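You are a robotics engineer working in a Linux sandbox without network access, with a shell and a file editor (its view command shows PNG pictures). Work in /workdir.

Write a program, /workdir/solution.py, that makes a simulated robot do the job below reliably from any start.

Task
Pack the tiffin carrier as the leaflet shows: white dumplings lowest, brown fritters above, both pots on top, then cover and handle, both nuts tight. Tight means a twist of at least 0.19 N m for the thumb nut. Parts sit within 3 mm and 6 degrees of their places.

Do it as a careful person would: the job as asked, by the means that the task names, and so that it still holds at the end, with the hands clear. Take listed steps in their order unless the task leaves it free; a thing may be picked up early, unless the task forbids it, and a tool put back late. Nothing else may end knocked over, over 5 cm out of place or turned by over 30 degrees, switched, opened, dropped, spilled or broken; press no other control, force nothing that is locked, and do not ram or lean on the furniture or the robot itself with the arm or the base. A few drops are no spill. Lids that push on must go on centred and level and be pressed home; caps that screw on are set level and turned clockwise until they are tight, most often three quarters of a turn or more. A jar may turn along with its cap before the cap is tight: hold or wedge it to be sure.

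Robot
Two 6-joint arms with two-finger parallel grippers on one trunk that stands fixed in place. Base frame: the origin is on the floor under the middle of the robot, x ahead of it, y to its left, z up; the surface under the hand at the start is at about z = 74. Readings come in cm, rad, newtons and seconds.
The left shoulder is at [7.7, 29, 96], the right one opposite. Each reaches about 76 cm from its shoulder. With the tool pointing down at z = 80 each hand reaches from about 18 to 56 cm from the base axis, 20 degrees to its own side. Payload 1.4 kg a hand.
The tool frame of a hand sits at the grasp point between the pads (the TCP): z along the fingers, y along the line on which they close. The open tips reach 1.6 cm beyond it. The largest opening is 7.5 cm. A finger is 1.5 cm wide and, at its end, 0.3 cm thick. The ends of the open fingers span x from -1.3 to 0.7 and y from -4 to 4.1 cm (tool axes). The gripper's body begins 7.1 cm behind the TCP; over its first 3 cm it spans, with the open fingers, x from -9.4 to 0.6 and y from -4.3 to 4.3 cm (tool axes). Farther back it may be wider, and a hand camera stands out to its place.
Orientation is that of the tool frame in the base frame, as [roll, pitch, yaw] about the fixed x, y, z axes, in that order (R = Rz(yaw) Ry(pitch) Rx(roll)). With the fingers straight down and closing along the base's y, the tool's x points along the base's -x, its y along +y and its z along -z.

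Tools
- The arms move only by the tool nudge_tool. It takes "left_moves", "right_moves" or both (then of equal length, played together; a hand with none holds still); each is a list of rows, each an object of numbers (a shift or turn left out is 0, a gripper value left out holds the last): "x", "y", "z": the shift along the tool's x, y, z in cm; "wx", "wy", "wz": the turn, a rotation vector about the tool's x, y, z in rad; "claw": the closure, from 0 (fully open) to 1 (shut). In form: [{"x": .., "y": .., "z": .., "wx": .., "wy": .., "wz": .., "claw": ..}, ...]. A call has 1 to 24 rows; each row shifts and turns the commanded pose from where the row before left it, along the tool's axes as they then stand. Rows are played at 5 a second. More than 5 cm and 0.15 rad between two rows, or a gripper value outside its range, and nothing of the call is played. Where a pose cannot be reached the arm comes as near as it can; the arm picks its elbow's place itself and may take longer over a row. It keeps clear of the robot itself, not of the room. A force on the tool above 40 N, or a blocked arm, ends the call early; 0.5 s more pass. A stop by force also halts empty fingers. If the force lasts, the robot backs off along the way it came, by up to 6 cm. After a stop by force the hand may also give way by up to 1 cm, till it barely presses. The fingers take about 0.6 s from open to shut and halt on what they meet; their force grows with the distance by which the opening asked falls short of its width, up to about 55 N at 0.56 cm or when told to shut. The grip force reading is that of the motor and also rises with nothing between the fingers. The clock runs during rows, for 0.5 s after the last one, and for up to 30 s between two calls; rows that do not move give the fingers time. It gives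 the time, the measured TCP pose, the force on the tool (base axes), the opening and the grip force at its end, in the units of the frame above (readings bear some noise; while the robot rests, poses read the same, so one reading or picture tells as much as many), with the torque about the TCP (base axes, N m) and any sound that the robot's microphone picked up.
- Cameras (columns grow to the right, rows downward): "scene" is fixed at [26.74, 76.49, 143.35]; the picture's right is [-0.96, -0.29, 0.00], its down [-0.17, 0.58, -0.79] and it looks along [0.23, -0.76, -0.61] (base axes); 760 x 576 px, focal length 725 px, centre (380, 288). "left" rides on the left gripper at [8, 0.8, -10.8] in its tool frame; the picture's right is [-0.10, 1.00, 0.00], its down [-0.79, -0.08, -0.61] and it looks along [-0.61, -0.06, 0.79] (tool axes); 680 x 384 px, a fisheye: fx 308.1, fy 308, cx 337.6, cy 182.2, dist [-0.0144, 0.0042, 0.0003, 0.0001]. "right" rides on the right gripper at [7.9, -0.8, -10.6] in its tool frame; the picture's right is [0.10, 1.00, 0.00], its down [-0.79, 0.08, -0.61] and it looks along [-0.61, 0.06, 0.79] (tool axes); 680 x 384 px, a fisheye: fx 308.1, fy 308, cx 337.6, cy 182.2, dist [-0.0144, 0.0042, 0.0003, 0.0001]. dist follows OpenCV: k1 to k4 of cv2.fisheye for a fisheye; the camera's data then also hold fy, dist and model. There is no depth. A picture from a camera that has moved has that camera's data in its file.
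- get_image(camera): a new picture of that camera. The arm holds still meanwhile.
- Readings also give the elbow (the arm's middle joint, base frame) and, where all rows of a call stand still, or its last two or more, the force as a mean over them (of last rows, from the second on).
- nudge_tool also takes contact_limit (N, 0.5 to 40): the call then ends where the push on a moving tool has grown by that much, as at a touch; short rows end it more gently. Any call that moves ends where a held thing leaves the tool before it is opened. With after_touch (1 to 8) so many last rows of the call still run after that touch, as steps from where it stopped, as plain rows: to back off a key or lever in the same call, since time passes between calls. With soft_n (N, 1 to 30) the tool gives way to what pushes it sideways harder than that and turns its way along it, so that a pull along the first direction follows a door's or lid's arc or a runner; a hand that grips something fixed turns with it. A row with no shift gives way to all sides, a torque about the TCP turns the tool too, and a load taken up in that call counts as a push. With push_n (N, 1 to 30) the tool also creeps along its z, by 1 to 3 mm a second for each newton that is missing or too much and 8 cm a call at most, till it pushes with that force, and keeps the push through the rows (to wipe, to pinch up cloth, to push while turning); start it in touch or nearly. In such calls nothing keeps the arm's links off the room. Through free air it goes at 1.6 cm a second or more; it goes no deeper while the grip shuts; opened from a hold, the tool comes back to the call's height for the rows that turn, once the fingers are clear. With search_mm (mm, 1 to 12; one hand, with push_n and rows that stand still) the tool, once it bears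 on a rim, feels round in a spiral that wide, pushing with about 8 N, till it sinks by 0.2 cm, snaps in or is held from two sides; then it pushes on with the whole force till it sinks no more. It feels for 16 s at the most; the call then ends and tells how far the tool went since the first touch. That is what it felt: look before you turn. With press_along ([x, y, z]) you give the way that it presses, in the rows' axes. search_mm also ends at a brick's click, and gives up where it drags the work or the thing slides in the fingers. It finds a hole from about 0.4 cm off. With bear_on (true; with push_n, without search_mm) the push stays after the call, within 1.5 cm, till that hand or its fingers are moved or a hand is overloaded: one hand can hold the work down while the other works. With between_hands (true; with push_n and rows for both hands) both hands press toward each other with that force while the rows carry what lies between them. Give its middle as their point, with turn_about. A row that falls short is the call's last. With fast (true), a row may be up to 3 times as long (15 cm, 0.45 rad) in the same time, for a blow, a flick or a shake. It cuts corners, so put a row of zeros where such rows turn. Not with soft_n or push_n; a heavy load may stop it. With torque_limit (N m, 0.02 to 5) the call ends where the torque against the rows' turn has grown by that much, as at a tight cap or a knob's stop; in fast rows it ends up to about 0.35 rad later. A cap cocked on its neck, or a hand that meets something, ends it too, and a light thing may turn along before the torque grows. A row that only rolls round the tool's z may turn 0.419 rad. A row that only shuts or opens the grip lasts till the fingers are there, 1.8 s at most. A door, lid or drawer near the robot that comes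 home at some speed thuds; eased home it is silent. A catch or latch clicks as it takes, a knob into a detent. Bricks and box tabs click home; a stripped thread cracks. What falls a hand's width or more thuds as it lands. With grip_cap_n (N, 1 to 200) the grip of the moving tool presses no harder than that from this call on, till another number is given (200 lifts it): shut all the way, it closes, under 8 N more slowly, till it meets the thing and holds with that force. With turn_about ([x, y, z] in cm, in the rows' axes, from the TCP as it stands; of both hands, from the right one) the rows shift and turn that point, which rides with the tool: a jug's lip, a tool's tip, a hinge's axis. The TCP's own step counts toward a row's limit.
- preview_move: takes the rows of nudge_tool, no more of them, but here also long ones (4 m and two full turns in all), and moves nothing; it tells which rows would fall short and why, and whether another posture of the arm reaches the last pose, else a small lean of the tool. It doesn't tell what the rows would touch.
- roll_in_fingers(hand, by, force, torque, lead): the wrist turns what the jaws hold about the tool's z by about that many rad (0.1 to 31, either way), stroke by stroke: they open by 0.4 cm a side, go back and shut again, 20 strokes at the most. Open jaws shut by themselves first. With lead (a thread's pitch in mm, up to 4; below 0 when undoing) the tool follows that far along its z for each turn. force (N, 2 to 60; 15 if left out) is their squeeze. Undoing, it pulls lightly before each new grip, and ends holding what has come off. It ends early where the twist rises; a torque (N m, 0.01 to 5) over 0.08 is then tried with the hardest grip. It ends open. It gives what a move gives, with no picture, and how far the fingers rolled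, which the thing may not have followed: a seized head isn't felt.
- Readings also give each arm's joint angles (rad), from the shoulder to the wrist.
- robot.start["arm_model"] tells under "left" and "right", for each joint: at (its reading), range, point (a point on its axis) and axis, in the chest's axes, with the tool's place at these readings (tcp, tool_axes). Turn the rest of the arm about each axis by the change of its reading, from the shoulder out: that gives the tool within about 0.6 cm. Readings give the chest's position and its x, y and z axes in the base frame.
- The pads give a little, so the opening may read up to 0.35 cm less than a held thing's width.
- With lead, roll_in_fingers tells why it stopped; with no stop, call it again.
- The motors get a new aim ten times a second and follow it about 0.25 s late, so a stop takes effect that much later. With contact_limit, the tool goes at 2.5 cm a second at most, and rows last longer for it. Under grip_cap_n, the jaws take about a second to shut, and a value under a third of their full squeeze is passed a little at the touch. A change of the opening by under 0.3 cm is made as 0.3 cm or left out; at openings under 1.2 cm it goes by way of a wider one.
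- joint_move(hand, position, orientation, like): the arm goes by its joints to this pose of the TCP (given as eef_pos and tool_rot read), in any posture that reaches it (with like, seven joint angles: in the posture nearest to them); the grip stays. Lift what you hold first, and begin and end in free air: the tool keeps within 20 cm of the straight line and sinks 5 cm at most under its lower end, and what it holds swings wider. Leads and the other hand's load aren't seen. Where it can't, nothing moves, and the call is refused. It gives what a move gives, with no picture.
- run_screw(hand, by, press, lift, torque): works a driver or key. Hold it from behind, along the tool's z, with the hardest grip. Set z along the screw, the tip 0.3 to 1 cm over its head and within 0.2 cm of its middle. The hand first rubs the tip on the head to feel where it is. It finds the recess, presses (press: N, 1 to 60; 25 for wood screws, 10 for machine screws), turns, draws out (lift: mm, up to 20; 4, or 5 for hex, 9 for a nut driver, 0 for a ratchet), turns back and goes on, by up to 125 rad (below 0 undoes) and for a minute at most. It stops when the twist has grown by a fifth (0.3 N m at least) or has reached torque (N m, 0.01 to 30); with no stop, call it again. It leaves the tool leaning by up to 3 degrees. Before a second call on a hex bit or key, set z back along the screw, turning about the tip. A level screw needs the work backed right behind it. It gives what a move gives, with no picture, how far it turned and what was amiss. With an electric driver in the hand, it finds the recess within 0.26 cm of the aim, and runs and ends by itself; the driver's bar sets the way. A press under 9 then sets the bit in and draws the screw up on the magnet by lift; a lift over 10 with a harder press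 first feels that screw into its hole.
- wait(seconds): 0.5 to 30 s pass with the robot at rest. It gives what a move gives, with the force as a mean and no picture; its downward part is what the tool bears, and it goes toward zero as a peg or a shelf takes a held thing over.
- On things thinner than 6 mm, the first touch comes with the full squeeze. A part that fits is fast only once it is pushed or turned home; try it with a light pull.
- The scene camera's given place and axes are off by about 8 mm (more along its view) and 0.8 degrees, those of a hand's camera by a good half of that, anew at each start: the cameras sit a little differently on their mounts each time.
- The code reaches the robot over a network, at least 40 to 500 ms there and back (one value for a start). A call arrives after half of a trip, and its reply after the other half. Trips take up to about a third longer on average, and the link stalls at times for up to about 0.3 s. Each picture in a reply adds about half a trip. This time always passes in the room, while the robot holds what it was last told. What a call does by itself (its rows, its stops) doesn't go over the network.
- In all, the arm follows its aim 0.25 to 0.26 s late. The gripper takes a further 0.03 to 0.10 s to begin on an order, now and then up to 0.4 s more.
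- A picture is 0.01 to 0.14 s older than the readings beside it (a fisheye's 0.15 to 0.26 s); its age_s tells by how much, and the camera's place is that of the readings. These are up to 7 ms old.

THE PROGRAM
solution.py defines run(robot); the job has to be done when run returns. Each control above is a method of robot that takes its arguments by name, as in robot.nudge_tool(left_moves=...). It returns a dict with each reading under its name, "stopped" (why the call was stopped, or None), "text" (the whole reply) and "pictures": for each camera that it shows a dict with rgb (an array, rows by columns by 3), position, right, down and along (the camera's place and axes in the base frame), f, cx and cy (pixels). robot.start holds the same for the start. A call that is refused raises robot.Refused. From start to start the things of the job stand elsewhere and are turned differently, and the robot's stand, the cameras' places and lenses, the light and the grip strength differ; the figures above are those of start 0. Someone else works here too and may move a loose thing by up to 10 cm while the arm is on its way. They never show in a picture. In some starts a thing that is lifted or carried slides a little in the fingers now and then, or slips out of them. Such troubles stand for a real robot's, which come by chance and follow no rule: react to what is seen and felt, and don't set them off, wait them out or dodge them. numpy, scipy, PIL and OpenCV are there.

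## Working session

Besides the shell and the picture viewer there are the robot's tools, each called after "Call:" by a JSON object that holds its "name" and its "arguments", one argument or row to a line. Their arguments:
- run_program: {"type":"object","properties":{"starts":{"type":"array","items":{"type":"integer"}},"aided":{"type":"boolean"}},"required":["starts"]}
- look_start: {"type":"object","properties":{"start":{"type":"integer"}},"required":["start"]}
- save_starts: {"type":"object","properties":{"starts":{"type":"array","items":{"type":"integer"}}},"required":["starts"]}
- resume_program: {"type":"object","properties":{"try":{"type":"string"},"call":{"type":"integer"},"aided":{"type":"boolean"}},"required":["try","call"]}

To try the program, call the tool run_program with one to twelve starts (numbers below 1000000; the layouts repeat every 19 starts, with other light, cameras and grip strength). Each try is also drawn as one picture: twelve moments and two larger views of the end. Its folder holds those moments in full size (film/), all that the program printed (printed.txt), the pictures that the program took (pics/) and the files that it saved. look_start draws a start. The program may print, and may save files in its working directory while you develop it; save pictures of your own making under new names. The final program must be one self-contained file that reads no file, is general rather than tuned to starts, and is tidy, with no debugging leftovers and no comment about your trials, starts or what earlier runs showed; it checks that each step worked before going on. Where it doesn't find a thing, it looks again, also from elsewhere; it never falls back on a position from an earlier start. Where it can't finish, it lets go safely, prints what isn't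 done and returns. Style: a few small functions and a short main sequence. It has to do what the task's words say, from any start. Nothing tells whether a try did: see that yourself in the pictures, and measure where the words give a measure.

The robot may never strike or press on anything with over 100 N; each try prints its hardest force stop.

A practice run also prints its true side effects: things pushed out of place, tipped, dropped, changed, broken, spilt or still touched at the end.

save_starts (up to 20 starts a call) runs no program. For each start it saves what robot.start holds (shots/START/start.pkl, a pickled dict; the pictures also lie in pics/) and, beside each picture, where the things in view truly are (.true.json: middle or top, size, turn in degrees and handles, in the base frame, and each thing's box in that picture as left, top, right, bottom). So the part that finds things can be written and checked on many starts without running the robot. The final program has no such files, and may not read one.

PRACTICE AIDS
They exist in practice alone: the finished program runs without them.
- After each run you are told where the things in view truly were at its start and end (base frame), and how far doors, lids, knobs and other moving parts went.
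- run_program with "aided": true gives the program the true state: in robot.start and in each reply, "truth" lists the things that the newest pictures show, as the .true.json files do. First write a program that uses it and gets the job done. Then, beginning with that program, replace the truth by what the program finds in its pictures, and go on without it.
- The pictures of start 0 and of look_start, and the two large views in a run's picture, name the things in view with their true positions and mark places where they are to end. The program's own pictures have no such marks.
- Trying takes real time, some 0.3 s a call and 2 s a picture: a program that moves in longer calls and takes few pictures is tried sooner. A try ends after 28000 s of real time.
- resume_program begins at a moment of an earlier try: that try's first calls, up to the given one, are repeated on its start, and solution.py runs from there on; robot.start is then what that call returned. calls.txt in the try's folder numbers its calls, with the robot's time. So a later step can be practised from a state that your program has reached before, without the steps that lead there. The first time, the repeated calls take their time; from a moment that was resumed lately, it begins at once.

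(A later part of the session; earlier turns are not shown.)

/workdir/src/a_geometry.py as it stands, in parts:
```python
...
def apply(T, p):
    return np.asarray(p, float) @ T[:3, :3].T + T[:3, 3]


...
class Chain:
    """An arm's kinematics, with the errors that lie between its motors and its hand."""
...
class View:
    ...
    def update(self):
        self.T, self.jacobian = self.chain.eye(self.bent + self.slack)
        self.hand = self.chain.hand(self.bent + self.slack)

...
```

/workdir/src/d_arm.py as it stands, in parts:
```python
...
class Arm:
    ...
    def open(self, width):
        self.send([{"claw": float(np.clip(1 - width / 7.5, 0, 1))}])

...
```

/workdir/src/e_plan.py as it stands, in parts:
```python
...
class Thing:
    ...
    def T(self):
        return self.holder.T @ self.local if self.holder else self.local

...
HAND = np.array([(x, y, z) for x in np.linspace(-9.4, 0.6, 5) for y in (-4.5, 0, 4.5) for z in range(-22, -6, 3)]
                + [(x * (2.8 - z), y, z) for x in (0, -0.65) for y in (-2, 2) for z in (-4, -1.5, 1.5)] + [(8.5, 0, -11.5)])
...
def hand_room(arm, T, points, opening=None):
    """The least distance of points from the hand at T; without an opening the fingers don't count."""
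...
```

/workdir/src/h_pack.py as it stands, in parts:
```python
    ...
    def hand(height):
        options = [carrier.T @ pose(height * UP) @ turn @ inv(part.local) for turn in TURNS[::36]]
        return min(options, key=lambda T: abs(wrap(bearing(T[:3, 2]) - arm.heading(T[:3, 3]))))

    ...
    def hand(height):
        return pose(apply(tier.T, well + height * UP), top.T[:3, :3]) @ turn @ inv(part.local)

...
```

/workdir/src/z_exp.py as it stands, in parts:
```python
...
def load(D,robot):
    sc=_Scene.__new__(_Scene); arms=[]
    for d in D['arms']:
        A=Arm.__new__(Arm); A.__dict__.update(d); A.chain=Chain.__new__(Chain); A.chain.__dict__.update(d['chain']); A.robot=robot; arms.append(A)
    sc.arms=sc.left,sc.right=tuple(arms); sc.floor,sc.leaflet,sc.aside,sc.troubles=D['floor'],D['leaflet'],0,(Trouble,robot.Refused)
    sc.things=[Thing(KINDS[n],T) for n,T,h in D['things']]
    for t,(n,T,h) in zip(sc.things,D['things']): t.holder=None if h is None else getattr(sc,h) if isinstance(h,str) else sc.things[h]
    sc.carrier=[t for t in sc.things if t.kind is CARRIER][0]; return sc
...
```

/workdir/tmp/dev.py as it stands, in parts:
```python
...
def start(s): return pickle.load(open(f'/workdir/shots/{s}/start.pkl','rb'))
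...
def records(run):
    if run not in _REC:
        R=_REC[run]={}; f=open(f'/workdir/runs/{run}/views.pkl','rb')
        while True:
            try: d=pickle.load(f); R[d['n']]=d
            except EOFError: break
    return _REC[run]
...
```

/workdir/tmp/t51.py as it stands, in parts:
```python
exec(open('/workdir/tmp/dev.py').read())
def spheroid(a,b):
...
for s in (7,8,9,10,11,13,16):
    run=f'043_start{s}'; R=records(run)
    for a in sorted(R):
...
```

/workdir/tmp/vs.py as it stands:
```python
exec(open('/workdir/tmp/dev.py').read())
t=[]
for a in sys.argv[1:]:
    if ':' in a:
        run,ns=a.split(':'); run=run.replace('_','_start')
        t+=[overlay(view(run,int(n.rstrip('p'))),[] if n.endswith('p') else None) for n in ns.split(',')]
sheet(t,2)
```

```bash
cd /workdir; for s in 13 10; do sed -n '/step 2 done/,$p' runs/043_start$s/out.txt | grep -v 'holes\|seen\|tour\|^snap\|refit' | cut -c1-200 | uniq | head -60; echo; done
```

```text
==== step 2 done, call 167 t 270.0 cpu 24 wall 366
  bring dumpling [ 38.53 -13.56  74.66] right 0.9 (np.int64(13), np.int64(5)) [array([0.3, 1.1]), array([0.2, 0.5])] None
   hold dumpling 2.9 [ 38.37 -13.38  78.22] 9.8 by [ 0.25  0.65 -0.39  8.57 -4.59  0.01] 0.61
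   nest 1.1 0.05
   hold dumpling 2.9 [58.02 -3.86 81.63] 32.4 by [  0.64   1.3   -0.01  29.03 -13.16  -0.04] 0.52
   from fill/nest/lower/line/motors call 190
Trouble with the dumplings: the right arm does not reach [56.5 -4.7 80.1].
Trouble with the dumplings: there is no place to leave the dumpling.
   from withdraw/free_hands/set_down call 238
Trouble with taking the hands away: there is no place to leave the dumpling.
Trouble with taking the hands away: the right arm does not reach [ 39.3 -13.1 110.5].
Not done: the dumplings, the middle tier, the fritters, the top tier, the pots, the cover, the handle, the nuts, probe.

==== step 2 done, call 191 t 287.7 cpu 25 wall 401
  bring dumpling [ 48.72 -19.5   74.79] right 1.0 (np.int64(1), np.int64(8)) [array([ 1., inf]), array([0.2, 0.6])] None
   hold dumpling 2.85 [ 48.   -19.43  78.27] 2.3 by [-0.12  0.17 -0.13 -1.96 -1.36  0.  ] 0.56
   nest 0.6 0.05
   travel spare -0.2 2 right [ 47.62 -19.64  80.78] [63.68 -7.55 83.86]
   hold dumpling 2.85 [64.07 -7.31 81.67] 0.3 by [ 0.02  0.    0.02 -0.03  0.26 -0.  ] 0.68
   in well? dumpling [-0.02  0.   -0.07] 0.5
  bring dumpling [ 48.76 -13.1   74.76] right 1.2 (np.int64(2), np.int64(7)) [array([0.5, inf]), array([0.2, 0.7])] None
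   hold dumpling 2.89 [ 49.12 -13.01  78.41] 9.7 by [ 0.77  0.15 -0.28  1.41 -9.45  0.01] 0.4
   nest 1.2 0.05
   hold dumpling 2.89 [ 63.13 -11.88  81.72] 9.7 by [-0.46 -0.05  0.09 -2.04 10.03  0.03] 0.6
   in well? dumpling [ 0.02 -0.11 -0.03] 1.8
  bring dumpling [48.73 -6.69 74.77] right 1.7 (np.int64(3), np.int64(5)) [array([0.3, 3.3]), array([0.2, 1.5])] None
   hold dumpling 3.15 [48.29 -6.74 78.4 ] 0.7 by [ 0.04  0.03 -0.15 -0.38  0.46  0.  ] 0.71
   nest 1.5 0.05
   hold dumpling 3.15 [59.1  -6.78 81.66] 0.3 by [ 0.02 -0.05  0.    0.57  0.25 -0.  ] 0.65
   in well? dumpling [0.09 0.18 0.02] 1.2
  bring dumpling [47.54  0.81 74.74] right 1.0 (np.int64(5), np.int64(4)) [array([0.2, inf]), array([0.2, 0.8])] None
   hold dumpling 2.96 [47.02  0.67 78.17] 10.5 by [-0.15 -0.03 -0.31 -4.59  8.99  0.05] 0.62
   nest 1.0 0.4
   hold dumpling 2.96 [ 58.6  -11.55  81.48] 0.7 by [ 0.06  0.   -0.05 -0.04  0.73 -0.  ] 0.75
Trouble with the dumplings: the dumpling is not where it was expected.
   in well? dumpling [-0.05  0.28 -0.13] 0.0
==== step 3 done, call 380 t 531.6 cpu 48 wall 772
   rods by [-0.06  0.16 -0.    0.    0.    0.59] 0.91 100
   seated? four-well tier [-0.09 -0.03  0.33  2.21 -1.6   0.1 ] 0.24
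  bring four-well tier [68.64 32.77 75.04] left inf (np.int64(0), np.int64(0)) [array([0.4, inf]), array([inf, 0.4])] 1.0
   hold four-well tier 0.18 [68.26 32.68 78.63] 0.3 by [-0.12  0.49 -0.05  0.29 -0.01 -2.97] 0.96
   hold four-well tier 0.18 [32.08 -0.02 83.39] 0.3 by [ 0.01  0.01  0.01 -0.11 -0.02 -0.3 ] 0.9
   hold four-well tier 0.33 [31.85 -0.15 83.45] 0.2 by [-0.08 -0.1  -0.03 -0.12 -0.05 -0.38] 0.91
   hold four-well tier 0.33 [ 51.03 -10.11  90.63] 0.7 by [ 0.   -0.   -0.02 -0.1  -0.03  0.29] 0.88
   rods by [ 0.07  0.05  0.   -0.   -0.   -0.07] 0.06 112
   hold four-well tier 0.33 [60.89 -9.9  88.9 ] 0.1 by [ 0.01  0.01 -0.    0.01 -0.02 -0.01] 0.86
   rods by [ 0.06 -0.04  0.    0.    0.01 -0.08] 0.94 90
   rods by [ 0.03  0.07 -0.   -0.   -0.    0.19] 0.92 100
   seated? four-well tier [ 0.02 -0.11  0.    0.02 -0.11 -0.53] 0.83
==== step 4 done, call 459 t 647.6 cpu 50 wall 930
  bring fritter [ 42.35 -19.47  74.76] right 1.1 (np.int64(11), np.int64(8)) [array([0.5, inf]), array([0.2, 0.6])] None
   hold fritter 2.89 [ 42.54 -18.81  78.51] 20.3 by [  0.65   0.97  -0.12  16.55 -11.88  -0.02] 0.72
   nest inf 0.05
   from fill/nest call 475
Trouble with the fritters: the fritter cannot be set into its well in this grip.
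   hold fritter 2.89 [ 43.02 -34.78  78.77] 0.3 by [-0.    0.01 -0.04 -0.09 -0.01 -0.  ] 0.76
  bring fritter [ 42.19 -35.17  75.28] right 1.1 (np.int64(62), np.int64(8)) [array([inf, inf]), array([0.1, 0.6])] None
   hold fritter 2.89 [ 41.89 -34.7   78.95] 11.3 by [-0.09  0.34 -0.02  7.35  8.33  0.12] 0.65
   nest 0.6 0.05
   hold fritter 2.89 [63.04 -7.81 86.21] 0.6 by [ 0.03 -0.03  0.    0.38  0.31  0.  ] 0.65
   in well? fritter [-0.12  0.07 -0.08] 0.8
  bring fritter [ 42.36 -13.07  74.73] right 1.2 (np.int64(6), np.int64(7)) [array([0.3, inf]), array([0.2, 0.7])] None
   travel spare -0.1 2 right [62.57 -8.13 88.74] [ 40.84 -13.94  82.68]
   hold fritter 2.89 [ 41.5  -13.77  78.53] 21.0 by [-0.57 -0.49  0.05 -8.85 18.49 -0.19] 0.67
   nest 1.2 0.05
   hold fritter 2.89 [ 62.85 -12.22  86.46] 18.3 by [-0.31 -0.17  0.07 -9.28 15.75 -0.43] 0.61
Trouble with the fritters: the fritter is not where it was expected.
   in well? fritter [-0.24 -0.36 -0.14] 0.0
  bring fritter [39.96 -7.35 74.7 ] right 2.1 (np.int64(11), np.int64(7)) [array([0.2, 3.4]), array([0.1, 1.8])] None
   hold fritter 2.92 [39.68 -7.6  78.35] 1.1 by [-0.03  0.09 -0.11 -1.01 -0.38  0.  ] 0.74
   nest 1.4 0.05
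   hold fritter 2.92 [58.15 -7.47 85.51] 2.0 by [ 0.1   0.06 -0.05 -0.69  1.15 -0.  ] 0.74
   in well? fritter [ 0.2  -0.01  0.08] 0.6
```

```bash
cd /workdir; for s in 16 5 9; do grep -n 'bring four\|bring two\|rods by\|Trouble\|snap.*check_hold.* 0\.[0-9]* \|holes\|seated' runs/043_start$s/out.txt | cut -c1-190 | uniq | head -$((s==9?75:24)); echo; done
```

```text
34:   rods by [-0.07 -0.04 -0.    0.   -0.01  0.19] 0.93 112
35:   seated? four-well tier [ 0.02  0.06  0.48  1.61  0.06 -0.04] 0.14
36:  bring four-well tier [44.27 26.12 75.13] left 1.2 (np.int64(23), np.int64(17)) [array([0.1, 0.6]), array([0.7, 0.4])] None
39:snap 132 200.4 check_hold l [38.  23.9 83.2] 0.4 fourer[44.1,26.1,81.6]y-86t1
41:snap 140 216.6 check_hold l [ 41.4 -11.4  94.8] 0.4 fourer[47.5,-9.1,93.1]y-84t0
43:   rods by [0. 0. 0. 0. 0. 0.] 0.0 116
44:snap 144 221.2 check_hold l [ 51.2 -10.7  93. ] 0.4 fourer[57.3,-8.4,91.3]y-84t0
46:   rods by [-0.02  0.05  0.   -0.   -0.    0.11] 0.4 81
48:Trouble with the lowest tier: the carrier is not where it was expected.
49:snap 156 238.4 check_hold l [48.1 25.5 82.9] 0.4 fourer[45.9,31.4,81.3]y1t0
82:   rods by [0.01 0.03 0.   0.   0.   0.17] 0.93 112
83:   seated? four-well tier [-0.06 -0.01  0.52  1.32 -0.75 -0.09] 0.14
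84:  bring four-well tier [45.75 31.84 75.54] left 1.0 (np.int64(58), np.int64(17)) [array([0.1, 0.6]), array([1.4, 0.4])] None
87:snap 238 357.6 check_hold l [47.8 25.2 83.1] 0.32 fourer[45.8,31.3,81.4]y3t0
89:snap 246 373.7 check_hold l [ 41.1 -10.8  94.7] 0.32 fourer[47.5,-9.0,93.0]y-84t0
91:   rods by [-0.03  0.03  0.   -0.   -0.    0.08] 0.0 115
92:snap 251 379.4 check_hold l [ 51.1 -10.2  93. ] 0.32 fourer[57.3,-8.4,91.4]y-84t0
94:   rods by [-0.11  0.08  0.   -0.   -0.01  0.1 ] 0.4 78
96:Trouble with the lowest tier: the carrier is not where it was expected.
97:snap 262 395.7 check_hold l [47.7 25.3 82.9] 0.32 fourer[45.9,31.4,81.3]y1t1
129:   rods by [-0.16 -0.03 -0.    0.   -0.    0.35] 0.94 112
130:   seated? four-well tier [0.03 0.   0.45 2.34 0.59 0.01] 0.17
131:  bring four-well tier [45.99 31.84 75.  ] left 0.9 (np.int64(58), np.int64(17)) [array([0.1, 0.6]), array([1.6, 0.4])] None
134:snap 341 512.0 check_hold l [47.7 25.2 83.3] 0.32 fourer[45.7,31.3,81.5]y3t0

33:   rods by [-0.06 -0.05 -0.    0.    0.    0.22] 0.94 112
34:   seated? four-well tier [ 0.02  0.01  0.18 -0.23 -0.3   0.03] 0.15
35:  bring four-well tier [35.05 31.59 75.29] left inf (np.int64(0), np.int64(0)) [array([0.2, 0.9]), array([0.6, 0.3])] 0.7
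38:snap 127 207.8 check_hold l [38.1 37.8 83.2] 0.2 fourer[36.2,31.7,81.4]y-61t1
40:snap 133 217.8 check_hold l [37.2  6.7 87.6] 0.2 fourer[36.8,0.3,85.9]y-50t1
44:snap 149 238.2 check_hold r [36.8 -7.1 87.6] 0.2 fourer[36.8,0.0,85.9]y-48t1
46:snap 156 249.9 check_hold r [ 42.4 -16.6  94.4] 0.2 fourer[46.9,-10.5,93.0]y-88t1
48:   rods by [ 0.17  0.07  0.   -0.   -0.   -0.1 ] 0.17 128
49:snap 162 257.1 check_hold r [ 52.3 -16.8  92.8] 0.2 fourer[56.8,-10.6,91.3]y-89t0
51:   rods by [ 0.17  0.06 -0.   -0.    0.01 -0.19] 0.91 116
52:   holes [[-8.38, -0.02, 0.08], [8.42, -0.02, 0.11]] lag [-0.2 -0.1  0.6 -0.1 -0.1 -0.1]
53:   holes [[-8.23, 0.07, -0.28], [8.57, 0.03, -0.29]] lag [ 0.   0.3  0.6  0.3 -0.1 -0.1]
54:   holes [[-8.23, 0.07, -0.28], [8.57, 0.03, -0.29]] lag [ 0.   0.3  0.6  0.3 -0.1 -0.1]
55:   holes [[-8.2, 0.12, -0.37], [8.6, 0.06, -0.37]] lag [-0.1  0.7  0.9  0.8 -0.3 -0.3]
56:   holes [[-8.2, 0.12, -0.37], [8.6, 0.06, -0.37]] lag [-0.1  0.7  0.9  0.8 -0.3 -0.3]
57:   holes [[-8.24, 0.05, -0.8], [8.56, -0.08, -0.85]] lag [-0.1  0.5  0.4  1.  -0.2 -0.7]
58:   holes [[-8.24, 0.05, -0.8], [8.56, -0.08, -0.85]] lag [-0.1  0.5  0.4  1.  -0.2 -0.7]
59:   holes [[-8.18, -0.23, -1.9], [8.62, -0.37, -1.85]] lag [-0.1 -0.1  0.4  0.6 -0.2 -0.8]
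60:   holes [[-8.27, -0.24, -3.58], [8.53, -0.34, -3.54]] lag [-0.   0.4  0.2 -0.  -0.2 -0.7]
61:   holes [[-8.47, -0.33, -5.94], [8.33, -0.35, -5.88]] lag [-0.2  0.3  0.4 -0.2 -0.2 -0.6]
62:   holes [[-8.49, -0.28, -8.19], [8.31, -0.23, -8.14]] lag [ 0.   0.4  0.7 -0.4 -0.  -0.3]
63:   holes [[-8.4, -0.21, -10.48], [8.4, -0.2, -10.41]] lag [-0.1  0.5  0.7 -0.4 -0.1 -0.3]
64:   holes [[-8.34, -0.26, -13.15], [8.46, -0.22, -13.03]] lag [-0.1  0.2  0.7 -0.4 -0.2 -0.2]
66:   rods by [-0.06 -0.25 -0.    0.    0.01  0.33] 0.96 112

34:   rods by [-0.05  0.07  0.    0.   -0.01  0.06] 0.95 112
35:   seated? four-well tier [-0.01  0.02  0.19  0.97  0.24 -0.09] 0.16
36:  bring four-well tier [40.06 27.29 75.1 ] right 1.4 (np.int64(16), np.int64(5)) [array([0.2, inf]), array([0.6, 0.3])] None
39:snap 129 208.7 check_hold r [33.3 27.9 83. ] 0.21 fourer[40.8,27.3,81.5]y-89t2
41:snap 134 218.5 check_hold r [ 41.4 -10.   94.6] 0.21 fourer[48.7,-11.9,93.0]y-100t1
43:   rods by [-0.02 -0.03  0.    0.   -0.    0.06] 0.04 110
44:snap 140 225.3 check_hold r [ 51.3 -11.5  93. ] 0.21 fourer[58.6,-13.4,91.3]y-100t0
46:   rods by [ 0.07 -0.02  0.   -0.    0.01  0.24] 0.7 74
47:   holes [[-8.41, -0.03, 0.26], [8.39, -0.06, 0.25]] lag [-0.1  0.3  0.6 -0.4  0.3 -0.1]
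48:   holes [[-8.32, -0.11, -0.54], [8.48, -0.16, -0.51]] lag [-0.2  0.6  0.1  0.2  0.2 -0.2]
49:   holes [[-8.32, -0.11, -0.54], [8.48, -0.16, -0.51]] lag [-0.2  0.6  0.1  0.2  0.2 -0.2]
50:   holes [[-8.3, -0.15, -1.92], [8.5, -0.19, -1.85]] lag [-0.   0.2 -0.4  1.8  0.4  0.1]
51:   holes [[-8.34, -0.15, -3.45], [8.46, -0.12, -3.41]] lag [0.  0.3 0.5 0.2 0.3 0.4]
52:   holes [[-8.35, -0.13, -5.8], [8.45, -0.11, -5.78]] lag [-0.1  0.4  0.3  0.4  0.3  0.4]
53:   holes [[-8.36, -0.12, -8.08], [8.44, -0.15, -8.09]] lag [-0.1  0.7  0.1  0.7  0.3  0.1]
54:   holes [[-8.39, -0.13, -10.43], [8.41, -0.14, -10.44]] lag [0.1 0.6 0.3 0.4 0.3 0.2]
55:   holes [[-8.33, -0.06, -13.01], [8.47, -0.1, -13.03]] lag [0.2 0.4 0.2 0.7 0.3 0.1]
57:   rods by [-0.11  0.05 -0.    0.   -0.01  0.14] 0.88 112
58:   seated? four-well tier [ 0.04  0.06 -0.06  1.57 -0.05 -0.25] 0.86
94:Trouble with the dumplings: the dumpling cannot be set into its well in this grip.
134:Trouble with the dumplings: the dumpling cannot be set into its well in this grip.
195:   rods by [-0.24  0.06 -0.   -0.   -0.    0.49] 0.9 100
196:   seated? four-well tier [-0.1  -0.04  0.14  1.29 -1.54  0.  ] 0.23
197:  bring four-well tier [63.23 33.36 74.75] left inf (np.int64(0), np.int64(0)) [array([0.2, inf]), array([inf, 0.3])] 0.6
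200:snap 495 717.4 check_hold l [58.4 38.5 83. ] 0.18 fourer[64.1,33.3,81.4]y-108t1
204:Trouble with the middle tier: stopped in row 4 (left hand): the held thing left the tool; the commanded pose is now the measured one.
228:   rods by [-0.08  0.25 -0.    0.   -0.01  0.24] 0.93 100
229:   seated? four-well tier [-0.13 -0.03  0.12  1.21 -1.23 -0.19] 0.21
230:  bring four-well tier [62.27 35.09 74.85] left inf (np.int64(0), np.int64(0)) [array([0.2, inf]), array([inf, 0.3])] 0.6
233:snap 580 847.9 check_hold l [57.1 39.8 82.9] 0.21 fourer[63.0,34.7,81.4]y-102t1
235:snap 587 862.3 check_hold l [34.6  1.9 86.9] 0.21 fourer[29.0,-0.3,85.3]y140t0 unnier[35.8,-0.1,76.4]y-168t0
239:snap 605 889.1 check_hold r [21.4 -1.1 86.8] 0.36 fourer[28.9,-0.3,85.4]y140t0
241:snap 612 902.7 check_hold r [43.7 -5.9 94.5] 0.36 fourer[48.7,-11.4,93.0]y80t1
243:   rods by [ 0.12 -0.01  0.    0.    0.   -0.07] 0.33 104
244:snap 617 908.7 check_hold r [53.5 -7.8 92.8] 0.36 fourer[58.5,-13.5,91.2]y80t0
246:   rods by [ 0.02 -0.03 -0.    0.    0.    0.04] 1.0 57
247:   holes [[8.47, -0.08, -0.01], [-8.33, -0.06, -0.03]] lag [-0.1 -0.4  0.1  0.  -0.4  0.1]
248:   holes [[8.45, -0.1, -0.42], [-8.35, -0.07, -0.44]] lag [-0.1 -0.1 -0.   0.2 -0.5  0.1]
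249:   holes [[8.45, -0.1, -0.42], [-8.35, -0.07, -0.44]] lag [-0.1 -0.1 -0.   0.2 -0.5  0.1]
250:   holes [[8.38, -0.16, -1.05], [-8.42, -0.12, -1.02]] lag [-0.  -0.   0.1  0.8 -0.5  0.1]
251:   holes [[8.46, -0.1, -3.45], [-8.34, -0.11, -3.5]] lag [-0.1  0.4  0.3  0.3 -0.3  0.2]
252:   holes [[8.43, -0.12, -5.8], [-8.37, -0.13, -5.85]] lag [ 0.   0.3  0.7 -0.2 -0.2  0.2]
253:   holes [[8.44, -0.06, -8.19], [-8.36, -0.07, -8.16]] lag [ 0.   0.8 -0.1  0.7 -0.3  0.2]
255:   rods by [ 0.05  0.06 -0.    0.   -0.    0.01] 0.92 100
256:   seated? four-well tier [ 0.02 -0.04 -0.08  0.25 -0.1  -0.17] 0.76
292:Trouble with the fritters: the fritter cannot be set into its well in this grip.
324:Trouble with the fritters: the fritter cannot be set into its well in this grip.
369:Trouble with the fritters: the fritter cannot be set into its well in this grip.
408:   rods by [ 0.    0.25 -0.    0.   -0.    0.  ] 0.89 88
409:   seated? two-well tier [-0.05  0.03 -0.06  0.16 -0.46  0.23] 0.27
410:  bring two-well tier [ 58.96 -46.15  75.14] right 0.6 (np.int64(9), np.int64(2)) [array([inf, inf]), array([0.2, 0.3])] None
413:snap 1033 1501.3 check_hold r [ 56.5 -39.8  83.2] 0.36 two-er[60.1,-46.4,81.4]y67t1
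415:snap 1039 1513.7 check_hold r [43.4 -6.6 94.9] 0.36 two-er[48.9,-11.8,93.1]y85t0
417:   rods by [ 0.06 -0.01 -0.    0.    0.   -0.  ] 0.45 84
418:snap 1044 1519.5 check_hold r [53.  -8.5 93.1] 0.36 two-er[58.5,-13.7,91.3]y85t0
420:   rods by [-0.02  0.    0.   -0.   -0.    0.01] 0.65 52
421:   holes [[-8.54, 0.07, 0.46], [8.26, 0.1, 0.4]] lag [0.1 0.  0.2 0.5 0.2 0.4]
422:   holes [[-8.42, -0.09, -0.22], [8.38, -0.07, -0.21]] lag [0.1 0.2 0.5 0.2 0.2 0.5]
423:   holes [[-8.42, -0.09, -0.22], [8.38, -0.07, -0.21]] lag [0.1 0.2 0.5 0.2 0.2 0.5]
424:   holes [[-8.43, -0.02, -0.3], [8.37, -0.14, -0.38]] lag [ 0.1  0.7  0.5  1.1 -0.1  0.1]
425:   holes [[-8.43, -0.02, -0.3], [8.37, -0.14, -0.38]] lag [ 0.1  0.7  0.5  1.1 -0.1  0.1]
426:   holes [[-8.36, 0.27, -0.28], [8.44, -0.06, -0.35]] lag [-0.1  0.6  0.8  1.2 -0.6 -0.4]
427:   holes [[-8.36, 0.27, -0.28], [8.44, -0.06, -0.35]] lag [-0.1  0.6  0.8  1.2 -0.6 -0.4]
428:   holes [[-8.18, 0.2, -0.58], [8.62, 0.0, -0.46]] lag [ 0.1  0.5  0.5  1.2 -0.9  0.3]
429:snap 1061 1549.1 check_hold r [53.  -8.3 93.3] 0.36 two-er[58.5,-13.6,91.5]y85t0
431:   rods by [-0.07 -0.    0.    0.   -0.   -0.  ] 0.65 51
432:   holes [[-8.45, -0.02, 0.07], [8.35, 0.03, 0.06]] lag [ 0.1 -0.2  0.7 -0.3  0.1 -0. ]
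433:   holes [[-8.4, 0.02, -0.19], [8.4, 0.02, -0.27]] lag [0.1 0.4 0.2 0.5 0.1 0. ]
434:   holes [[-8.4, 0.02, -0.19], [8.4, 0.02, -0.27]] lag [0.1 0.4 0.2 0.5 0.1 0. ]
435:   holes [[-8.26, 0.11, -0.42], [8.54, 0.04, -0.39]] lag [-0.   0.6  0.4  0.9 -0.6  0.2]
436:   holes [[-8.26, 0.11, -0.42], [8.54, 0.04, -0.39]] lag [-0.   0.6  0.4  0.9 -0.6  0.2]
437:   holes [[-8.26, 0.32, -0.5], [8.54, 0.24, -0.47]] lag [ 0.1  0.7  0.3  1.4 -0.8  0.3]
438:   holes [[-8.26, 0.32, -0.5], [8.54, 0.24, -0.47]] lag [ 0.1  0.7  0.3  1.4 -0.8  0.3]
439:   holes [[-8.25, 0.27, -0.53], [8.55, 0.25, -0.48]] lag [-0.   0.8  0.1  1.4 -0.8  0.6]
440:snap 1075 1575.1 check_hold r [53.  -8.2 93.2] 0.36 two-er[58.5,-13.4,91.3]y85t1
```

```bash
cd /workdir; python3 tmp/vs.py 043_16:144 043_5:162 043_9:140,617,1044,587; grep -n 'snap\|Trouble\|bring' runs/043_start5/out.txt | sed -n '12,30p' | cut -c1-150; sed -n '200,206p' runs/043_start9/out.txt | cut -c1-250
```

```text
70:snap 189 303.3 pick r [ 40.3 -19.3  82.8] 4.99 riceng[42.8,-12.5,76.4]y-90t0 riceng[42.8,-18.9,76.4]y-90t0 unnier[36.4,-12.6,76.4]y-90t0 unnier[36.
72:snap 198 313.5 check_hold r [ 41.2 -19.3  81.1] 2.89 riceng[42.8,-12.5,76.4]y-90t0 riceng[42.7,-19.0,80.3]y-89t0 unnier[36.4,-12.6,76.4]y-90t0 unni
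75:snap 204 323.5 check_hold r [58.1 -9.  84.3] 2.89 tiffer[56.8,-10.8,82.5]y-89t0 riceng[59.4,-8.0,83.5]y-49t1 fourer[56.8,-10.9,77.1]y-89t0
78:snap 213 333.7 nest r [58.2 -8.9 84.3] 7.49 tiffer[56.8,-10.7,82.5]y-88t0 riceng[59.3,-8.0,76.8]y-47t0 fourer[56.8,-10.8,77.1]y-88t0
82:  bring dumpling [ 42.01 -12.93  74.72] right 1.0 (np.int64(10), np.int64(5)) [array([0.4, 2.3]), array([0.2, 0.7])] None
83:snap 219 342.9 pick r [ 41.2 -14.1  83. ] 4.99 riceng[44.2,-7.5,76.4]y-100t0 riceng[42.8,-12.5,76.4]y-90t0 unnier[36.4,-12.6,76.4]y-90t0 unnier[36.
85:snap 229 353.9 check_hold r [ 41.2 -13.6  81.2] 3.04 riceng[44.2,-7.5,76.4]y-100t0 riceng[42.5,-12.6,80.2]y-90t0 unnier[36.4,-6.2,76.4]y-90t0 unnie
88:snap 236 364.7 check_hold r [ 58.1 -13.7  84.1] 3.04 tiffer[56.8,-10.7,82.5]y-88t0 riceng[59.6,-13.5,83.1]y-159t2 riceng[59.3,-8.0,76.8]y-47t0 four
91:snap 249 379.8 nest r [ 58.  -13.5  85.3] 7.45 tiffer[56.8,-10.7,82.5]y-88t0 riceng[59.0,-13.2,76.8]y-159t0 riceng[59.3,-8.0,76.8]y-47t0 fourer[56.
95:  bring dumpling [43.41 -7.94 74.74] right 1.2 (np.int64(0), np.int64(3)) [array([0.2, 2. ]), array([0.2, 1. ])] None
96:snap 255 389.6 pick r [42.5 -8.1 83.2] 5.03 riceng[44.2,-7.5,76.4]y-100t0 unnier[36.4,-6.2,76.4]y-90t0 unnier[36.4,-12.6,76.4]y-90t0
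98:snap 263 399.3 check_hold r [42.9 -8.1 80.9] 2.89 riceng[44.0,-7.8,80.1]y-99t1 unnier[36.4,-6.2,76.4]y-90t0 unnier[36.4,-12.6,76.4]y-90t0
101:snap 270 411.1 check_hold r [53.2 -9.6 83.9] 2.89 tiffer[56.8,-10.7,82.5]y-88t0 riceng[54.3,-8.4,83.4]y-23t29 riceng[59.0,-13.2,76.8]y-159t0 ricen
104:snap 280 422.4 nest r [52.9 -9.5 84.8] 7.49 tiffer[56.8,-10.7,82.5]y-88t0 riceng[54.0,-8.2,77.0]y-23t35 riceng[59.0,-13.2,76.8]y-159t0 riceng[59.3
108:  bring dumpling [44.34  1.43 74.68] right 0.8 (np.int64(7), np.int64(3)) [array([0.1, 3. ]), array([0.2, 0.6])] None
109:snap 286 433.2 pick r [43.5  0.8 83.2] 4.99 riceng[45.0,1.9,76.4]y-159t0 unnier[35.5,1.1,76.4]y-85t0
111:snap 293 441.8 check_hold r [44.   1.2 80.5] 3.04 riceng[44.9,1.7,79.8]y-159t1 unnier[35.5,1.1,76.4]y-85t0
114:snap 299 451.6 check_hold r [ 53.  -14.   84.2] 3.04 tiffer[56.8,-10.7,82.5]y-88t0 riceng[54.2,-13.3,83.6]y-149t11 riceng[54.0,-8.2,77.0]y-23t35 r
117:snap 312 465.9 nest r [ 53.1 -14.1  84.8] 7.49 tiffer[56.7,-11.1,82.5]y-85t0 riceng[54.9,-13.8,76.8]y-139t0 riceng[53.5,-9.1,77.0]y-22t52 riceng[5
snap 495 717.4 check_hold l [58.4 38.5 83. ] 0.18 fourer[64.1,33.3,81.4]y-108t1
   hold four-well tier 0.18 [63.21 33.57 78.9 ] 0.7 by [ 0.33 -0.1   0.02 -0.36  0.11 -2.32] 0.74
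   TEXT 498 stopped in row 4 (left hand): the held thing left the tool; the commanded pose is now the measured one
   from stack/bring/travel/go/play/send call 498
Trouble with the middle tier: stopped in row 4 (left hand): the held thing left the tool; the commanded pose is now the measured one.
   seen four-well tier [ 57.25 -13.25] 0.74 [ 57.41 -13.26  74.75] 1 0.68
   seen four-well tier [62. 35.] 0.73 [62.27 35.09 74.85] 1 0.83
```

View /workdir/tmp/sheet.png

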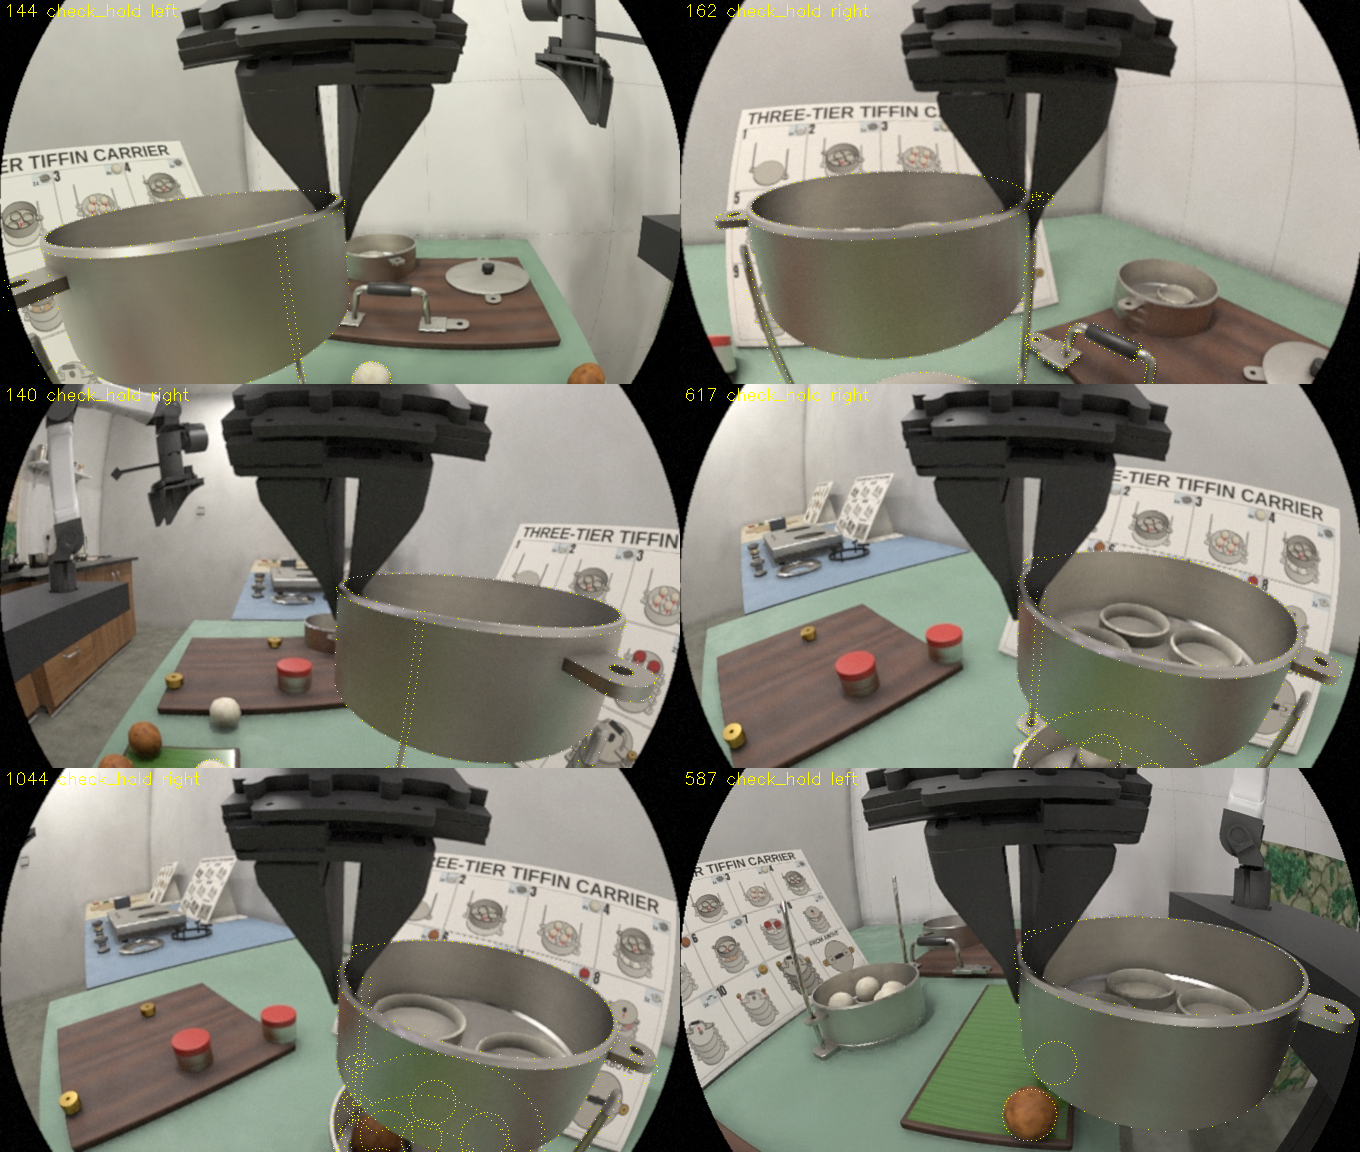

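```bash
cd /workdir; for s in 1 4; do grep -n 'bring\|TEXT\|Trouble\|REFUSED\|snap' runs/043_start$s/out.txt | cut -c1-250 | head -16; echo; done; python3 - <<'E'
import pickle,numpy as np
st=pickle.load(open('/workdir/shots/1/start.pkl','rb')); m=st['arm_model']['right']
for k in m: print(k,m[k])
E
grep -n '' runs/043_start1/trace.txt | grep -A12 'bring' | sed -n '22,34p' | cut -c1-150;  grep 'bring' runs/043_start4/trace.txt | head -5 | cut -c1-150
```

```text
36:snap 114 179.6 study_rods r [ 57.3 -20.2  93.7] 7.49
39:  bring four-well tier [44.16 30.25 75.21] left inf (np.int64(0), np.int64(0)) [array([0.1, inf]), array([0.8, 0.4])] 0.6
40:snap 120 188.9 pick l [40.8 24.1 85.2] 2.65 fourer[44.5,30.4,77.5]y99t0
42:snap 128 197.1 check_hold l [41.7 24.  83.1] 0.35 fourer[44.9,30.2,81.1]y95t1
44:snap 133 204.9 check_hold l [21.6  1.8 87.4] 0.35 fourer[28.6,0.2,85.4]y16t1
46:   TEXT 135 right hand out of reach, approached as far as the arm can: row 13 (row 13: the arm would meet the other arm; short by 0.6 cm and 0.017 rad)
47:   from stack/bring/pick/travel/go/play/send call 135
48:Trouble with the lowest tier: the right arm fell short.
49:   TEXT 138 right hand out of reach, approached as far as the arm can: row 1 (row 1: the arm would meet the other arm; short by 1.0 cm and 0.0 rad)
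50:Trouble with the lowest tier: the right arm fell short.
51:   TEXT 141 right hand out of reach, approached as far as the arm can: row 1 (row 1: the arm would meet the other arm; short by 1.1 cm and 0.0 rad)
52:Trouble with the lowest tier: the right arm fell short.
53:   TEXT 144 right hand out of reach, approached as far as the arm can: row 1 (row 1: the arm would meet the other arm; short by 1.1 cm and 0.0 rad)
54:Trouble with the lowest tier: the right arm fell short.
55:   TEXT 148 right hand out of reach, approached as far as the arm can: row 1 (row 1: the arm would meet the other arm; short by 1.0 cm and 0.0 rad)
56:Trouble with the lowest tier: the right arm fell short.

33:snap 115 176.0 study_rods r [ 46.2 -15.9  93.6] 7.5
36:  bring four-well tier [32.15 25.32 75.28] right 1.4 (np.int64(16), np.int64(5)) [array([0.2, 0.9]), array([0.3, 0.3])] None
37:snap 124 192.0 pick r [25.6 28.  85.1] 2.59 fourer[31.7,25.3,77.5]y-118t0
39:   TEXT 125 right hand out of reach, approached as far as the arm can: row 1 (row 1: the arm would meet the robot's body; short by 0.6 cm and 0.0 rad)
40:   from stack/bring/pick/lower/line/play/send call 125
41:Trouble with the lowest tier: the right arm fell short.
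73:snap 189 292.1 study_rods r [ 46.2 -15.9  93.5] 7.5
76:  bring four-well tier [32.13 25.33 75.25] right 1.4 (np.int64(16), np.int64(5)) [array([0.2, 0.9]), array([0.3, 0.3])] None
77:snap 198 307.9 pick r [25.7 27.8 85.1] 2.64 fourer[31.7,25.3,77.5]y-118t0
79:   TEXT 199 right hand out of reach, approached as far as the arm can: row 2 (row 2: the arm would meet the robot's body; short by 1.1 cm and 0.0 rad)
80:   from stack/bring/pick/lower/line/play/send call 199
81:Trouble with the lowest tier: the right arm fell short.
113:snap 263 406.1 study_rods r [ 46.1 -15.9  93.4] 7.5
116:  bring four-well tier [32.17 25.27 75.21] right 1.5 (np.int64(16), np.int64(5)) [array([0.2, 0.9]), array([0.3, 0.3])] None
117:snap 272 421.2 pick r [25.6 27.9 84.8] 2.59 fourer[31.7,25.3,77.5]y-118t0
119:   TEXT 273 right hand out of reach, approached as far as the arm can: row 1 (row 1: the arm would meet the robot's body; short by 0.6 cm and 0.0 rad)

at [-0.673, 0.08081, 0.0, 1.58703, 1.46136, 1.58685, -0.6723]
range [[-2.58309, 3.01942], [-1.53589, 2.05949], [0.0, 0.0], [0.03491, 3.05433], [-1.53589, 1.53589], [0.03491, 3.10669], [-2.05949, 2.05949]]
point [[6.0, -30.0, -4.09], [7.57, -31.24, 0.0], [7.57, -31.24, 0.0], [9.23, -32.57, 26.31], [28.75, -48.14, 29.91], [31.91, -50.66, 22.56], [28.82, -48.27, 18.98]]
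axis [[0.0, 0.0, 1.0], [0.6234, 0.7819, 0.0], [0.0, 0.0, 0.0], [0.6234, 0.7819, 0.0], [0.6234, 0.7819, 0.0], [-0.7819, 0.6233, -0.0124], [-0.0002, -0.0202, -0.9998]]
slides [False, False, False, False, False, False, False]
tcp [24.42, -48.53, 5.89]
tool_axes [[-1.0, 0.0009, 0.0002], [0.0009, 0.9998, -0.0202], [-0.0002, -0.0202, -0.9998]]
```

View /workdir/runs/043_start1/film.png

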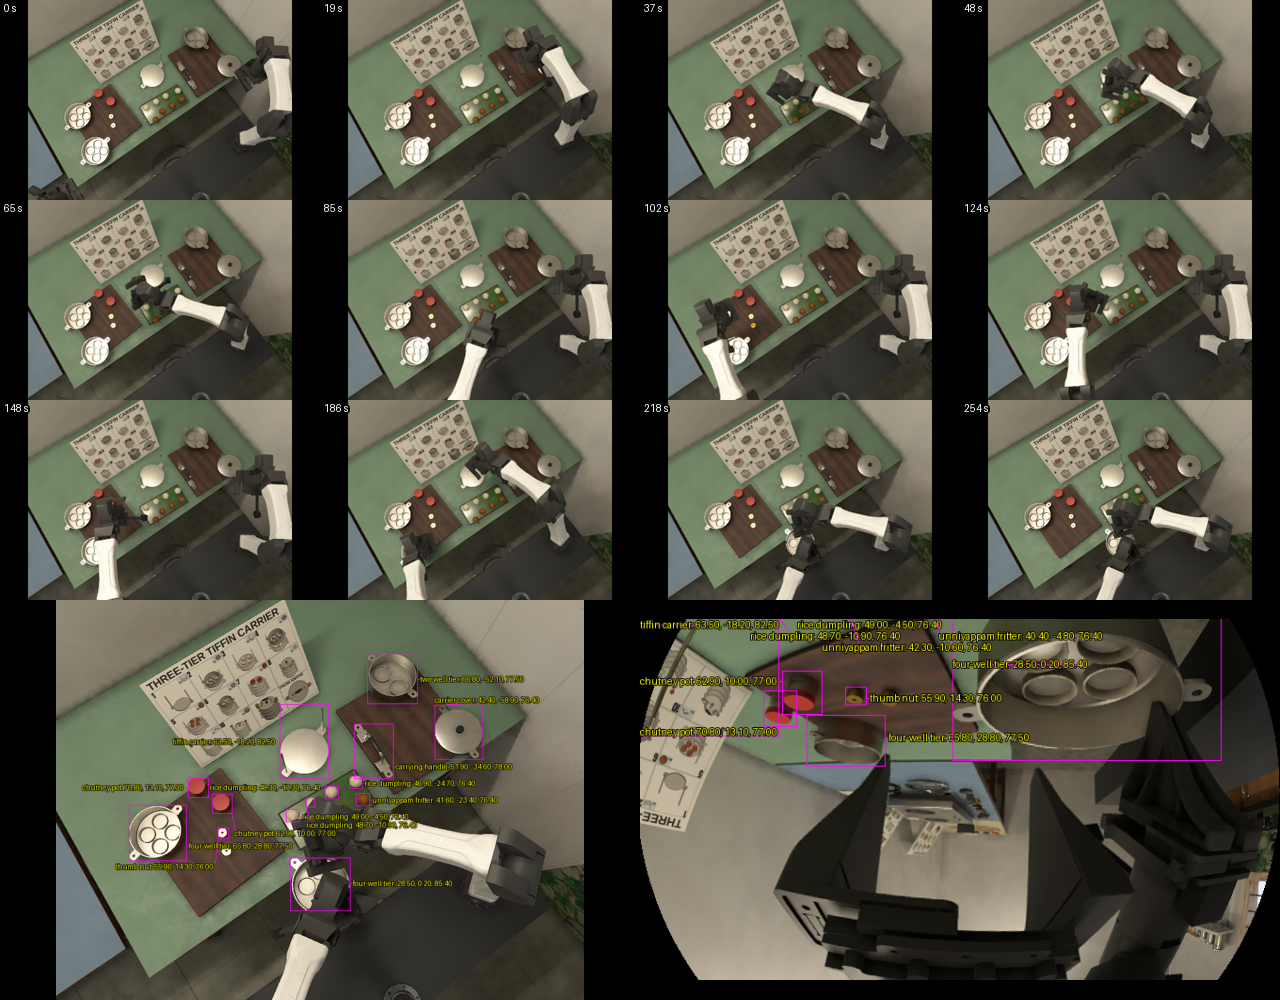

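```bash
cd /workdir; cat > tmp/t52.py <<'E'
exec(open('/workdir/tmp/dev.py').read())
import re
class A_: pass
def armof(d):
    c=Chain.__new__(Chain); c.__dict__.update(d['chain']); a=A_(); a.chain=c; a.T=c.hand(d['bent']); a.bent=d['bent']; return a
for s in (1,4,5,7,8,9,10,11,13,15,16,17):
    run=f'043_start{s}'; R=records(run); N=sorted(R)
    for a,b in zip(N,N[1:]):
        if R[a]['tag']=='check_hold' and R[a]['side']=='left' and R[b]['side']=='right' and R[b]['tag']=='pick' and b-a<20:
            L,Q=armof(R[a]),armof(R[b]); G=armof(R[N[N.index(b)+1]])
            print(s,a,'L',L.T[:3,3],'pre',Q.T[:3,3],'room pre %.1f grasp %.1f'%(hand_room(L,L.T,apply(Q.T,HAND),2),hand_room(L,L.T,apply(G.T,HAND),2)),'wrists',apply(L.T,[-4,0,-18]),apply(Q.T,[-4,0,-18]),'cams',apply(L.T,[8,0,-11]),apply(Q.T,[8,0,-11]))
        if R[a]['tag'] in('pick','check_hold'):
            L=armof(R[a]); P=apply(L.T,HAND); low=P[P[:,2]<95]
            if len(low) and low[:,0].min()<23: print('     near body',s,a,R[a]['tag'],R[a]['side'],L.T[:3,3],'least x',low[low[:,0].argmin()],'cam',apply(L.T,[8,0,-11]))
E
python3 tmp/t52.py; sed -n '/^13[3-9]/p' runs/043_start1/calls.txt | cut -c1-200;  grep -n '^13[0-9]\|^14[0-2]' runs/043_start1/trace.txt | cut -c1-150; grep '^12[3-9]' runs/043_start4/trace.txt | cut -c1-150; cat runs/043_start1/pics/$(ls runs/043_start1/pics | tail -2 | head -1) | head -c 600
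```

```text
     near body 4 124 pick right [25.63 27.98 85.07] least x [16.22 23.27 93.95] cam [17.36 17.42 87.35]
     near body 4 198 pick right [25.67 27.81 85.12] least x [16.38 23.07 94.11] cam [17.45 17.24 87.49]
     near body 4 272 pick right [25.58 27.87 84.84] least x [16.2  23.29 93.82] cam [17.3  17.36 87.29]
     near body 4 382 pick right [25.67 27.81 85.03] least x [16.4  23.06 94.03] cam [17.45 17.23 87.4 ]
     near body 4 456 pick right [25.69 27.82 84.94] least x [16.4  23.07 93.91] cam [17.46 17.25 87.28]
     near body 4 531 pick right [25.6  27.91 84.88] least x [16.22 23.21 93.8 ] cam [17.37 17.34 87.23]
5 133 L [37.2   6.68 87.61] pre [35.44 -7.21 93.19] room pre 4.1 grasp 3.7 wrists [ 33.52   7.86 105.64] [ 27.07  -8.49 109.57] cams [25.81  9.95 94.27] [22.44 -9.44 96.5 ]
     near body 7 119 pick right [28.99 25.59 84.83] least x [21.52 18.26 93.78] cam [24.47 12.99 87.25]
     near body 7 130 check_hold right [29.45 27.04 82.9 ] least x [21.18 17.69 93.9 ] cam [24.93 14.42 85.22]
8 141 L [38.36  2.53 87.17] pre [25.01 -1.65 92.73] room pre 4.7 grasp 4.3 wrists [ 37.51   6.25 105.21] [ 24.74 -10.74 108.78] cams [34.78 13.81 93.88] [ 24.4  -14.94  95.54]
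     near body 8 148 pick right [25.01 -1.65 92.73] least x [22.97 -2.56 93.87] cam [ 24.4  -14.94  95.54]
     near body 8 158 check_hold right [24.92 -0.31 87.02] least x [20.18 -7.27 94.06] cam [ 24.37 -13.61  89.79]
9 587 L [34.65  1.88 86.92] pre [21.48 -2.23 92.94] room pre 4.1 grasp 3.8 wrists [ 33.08   7.89 104.28] [ 22.17  -8.16 110.38] cams [31.35 14.08 91.96] [ 22.65 -14.73  98.16]
     near body 9 594 pick right [21.48 -2.23 92.94] least x [19.34 -0.91 92.12] cam [ 22.65 -14.73  98.16]
     near body 9 605 check_hold right [21.39 -1.15 86.79] least x [17.12 -3.61 93.76] cam [ 22.4  -13.74  91.83]
10 138 L [37.8   3.59 87.44] pre [25.05 -1.99 92.77] room pre 3.6 grasp 3.4 wrists [ 35.46   7.27 105.36] [ 25.23  -9.92 109.41] cams [32.98 14.59 93.82] [ 25.8  -15.05  96.51]
     near body 10 145 pick right [25.05 -1.99 92.77] least x [22.97 -0.53 92.07] cam [ 25.8  -15.05  96.51]
     near body 10 155 check_hold right [25.   -0.66 87.24] least x [20.53 -3.76 93.82] cam [ 25.66 -13.73  90.91]
10 411 L [38.58  1.86 87.55] pre [25.47 -2.5  93.08] room pre 4.5 grasp 4.6 wrists [ 36.58  11.23 103.3 ] [ 26.35 -10.92 109.46] cams [35.56 14.91 89.94] [ 26.69 -15.63  96.4 ]
     near body 10 432 check_hold right [25.16 -1.18 87.68] least x [20.94 -4.68 94.23] cam [ 26.38 -14.35  90.88]
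11 138 L [41.14  6.55 86.99] pre [39.05 -7.3  92.39] room pre 4.4 grasp 4.1 wrists [ 37.62   7.38 105.07] [ 29.67  -8.8  108.19] cams [29.73  9.42 93.82] [25.87 -9.56 94.85]
11 349 L [41.85  6.58 87.01] pre [40.04 -7.2  92.58] room pre 4.7 grasp 4.0 wrists [ 32.68   9.66 102.71] [ 30.76  -9.73 108.31] cams [29.03 10.48 89.33] [ 27.13 -10.76  94.94]
     near body 13 120 pick left [30.62 30.15 84.97] least x [22.63 36.02 94.53] cam [24.61 41.92 88.19]
     near body 13 130 check_hold left [31.07 28.89 83.07] least x [22.23 36.59 94.86] cam [25.15 40.72 86.23]
133 205.1 s get_image
134 206.8 s nudge_tool
135 210.0 s nudge_tool
136 211.2 s wait
137 212.0 s nudge_tool
138 212.8 s nudge_tool
139 213.9 s wait
51:130 202.9 send/play/go l 17 [22.24  2.13 87.3 ] lag [-0.37  0.6  -0.48] [1.3 1.1 0.5] F [2.3, -1.9, -2.1] M [0.02, 0.1, 0.06] w 0.35 58.2
52:131 203.8 anchor l [22.23  2.11 87.29] lag [-0.38  0.59 -0.48] [1.3 1.1 0.5]
53:134 206.8 send/play/go r 4 [ 57.9  -19.95  97.97] lag [ 0.03 -0.02 -0.37] [-0.1  0.2 -0. ] F [-3.4, -1.1, -3.3] M [0.02, -0.1, -0.01] w 7.49 0.1
54:135 210.0 send/play/go r 13 [35.38 -2.9  94.52] lag [ 0.63 -0.34 -0.26] [-0.5  0.4 -1.3] F [3.5, 0.9, 2.7] M [-0.03, 0.04, 0.05] w 7.49 0.1
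55:137 212.0 send/open/free_hands r 1 [35.38 -2.92 94.51] lag [ 0.63 -0.36 -0.27] [-0.5  0.4 -1.3] F [1.3, 1.3, -0.2] M [-0.05, -0.01, -0.01] w 7.49 0
56:138 212.8 send/play/line r 3 [35.38 -2.94 94.52] lag [ 0.64 -0.3  -3.46] [-0.5  0.4 -1.4] F [1.6, 1.1, -0.9] M [0.01, -0.01, -0.01] w 7.49 0.1
57:140 214.8 send/open/free_hands r 1 [35.38 -2.94 94.52] lag [ 0.64 -0.3  -3.46] [-0.5  0.4 -1.4] F [0.7, -0.1, 0.1] M [0.02, 0.0, -0.01] w 7.49 0.0
58:141 215.6 send/play/line r 3 [35.38 -2.94 94.52] lag [ 0.66 -0.23 -6.65] [-0.5  0.4 -1.4] F [1.3, 0.8, -0.5] M [-0.01, -0.02, 0.02] w 7.49 0.0
125 193.1 send/play/line r 3 [25.09 28.4  84.79] lag [-0.66 -1.05  3.63] [-0.1 -0.2 -0.1] F [-0.7, -2.2, 0.0] M [-0.03, 0.01, -0.01] w 2.59 0.1
127 195.1 send/open/free_hands l 1 [24.21 42.57 99.64] lag [0.16 0.03 0.03] [ 0.  -0.2 -0. ] F [0.2, -0.2, 0.5] M [0.01, -0.02, 0.01] w 7.5 0.0
128 195.9 send/play/line l 1 [24.22 42.56 99.64] lag [ 0.01 -0.01 -0.  ] [ 0. -0. -0.] F [-0.6, -1.1, -0.8] M [0.02, 0.02, 0.01] w 7.5 0.0
{"position": [25.15, 13.41, 94.15], "right": [0.9649, -0.2622, 0.0156], "down": [-0.1391, -0.4599, 0.877], "along": [-0.2227, -0.8484, -0.4802], "f": 308.1, "cx": 337.6, "cy": 182.2, "fy": 308.0, "dist": [-0.0144, 0.0042, 0.0003, 0.0001], "model": "fisheye", "age_s": 0.203}
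```

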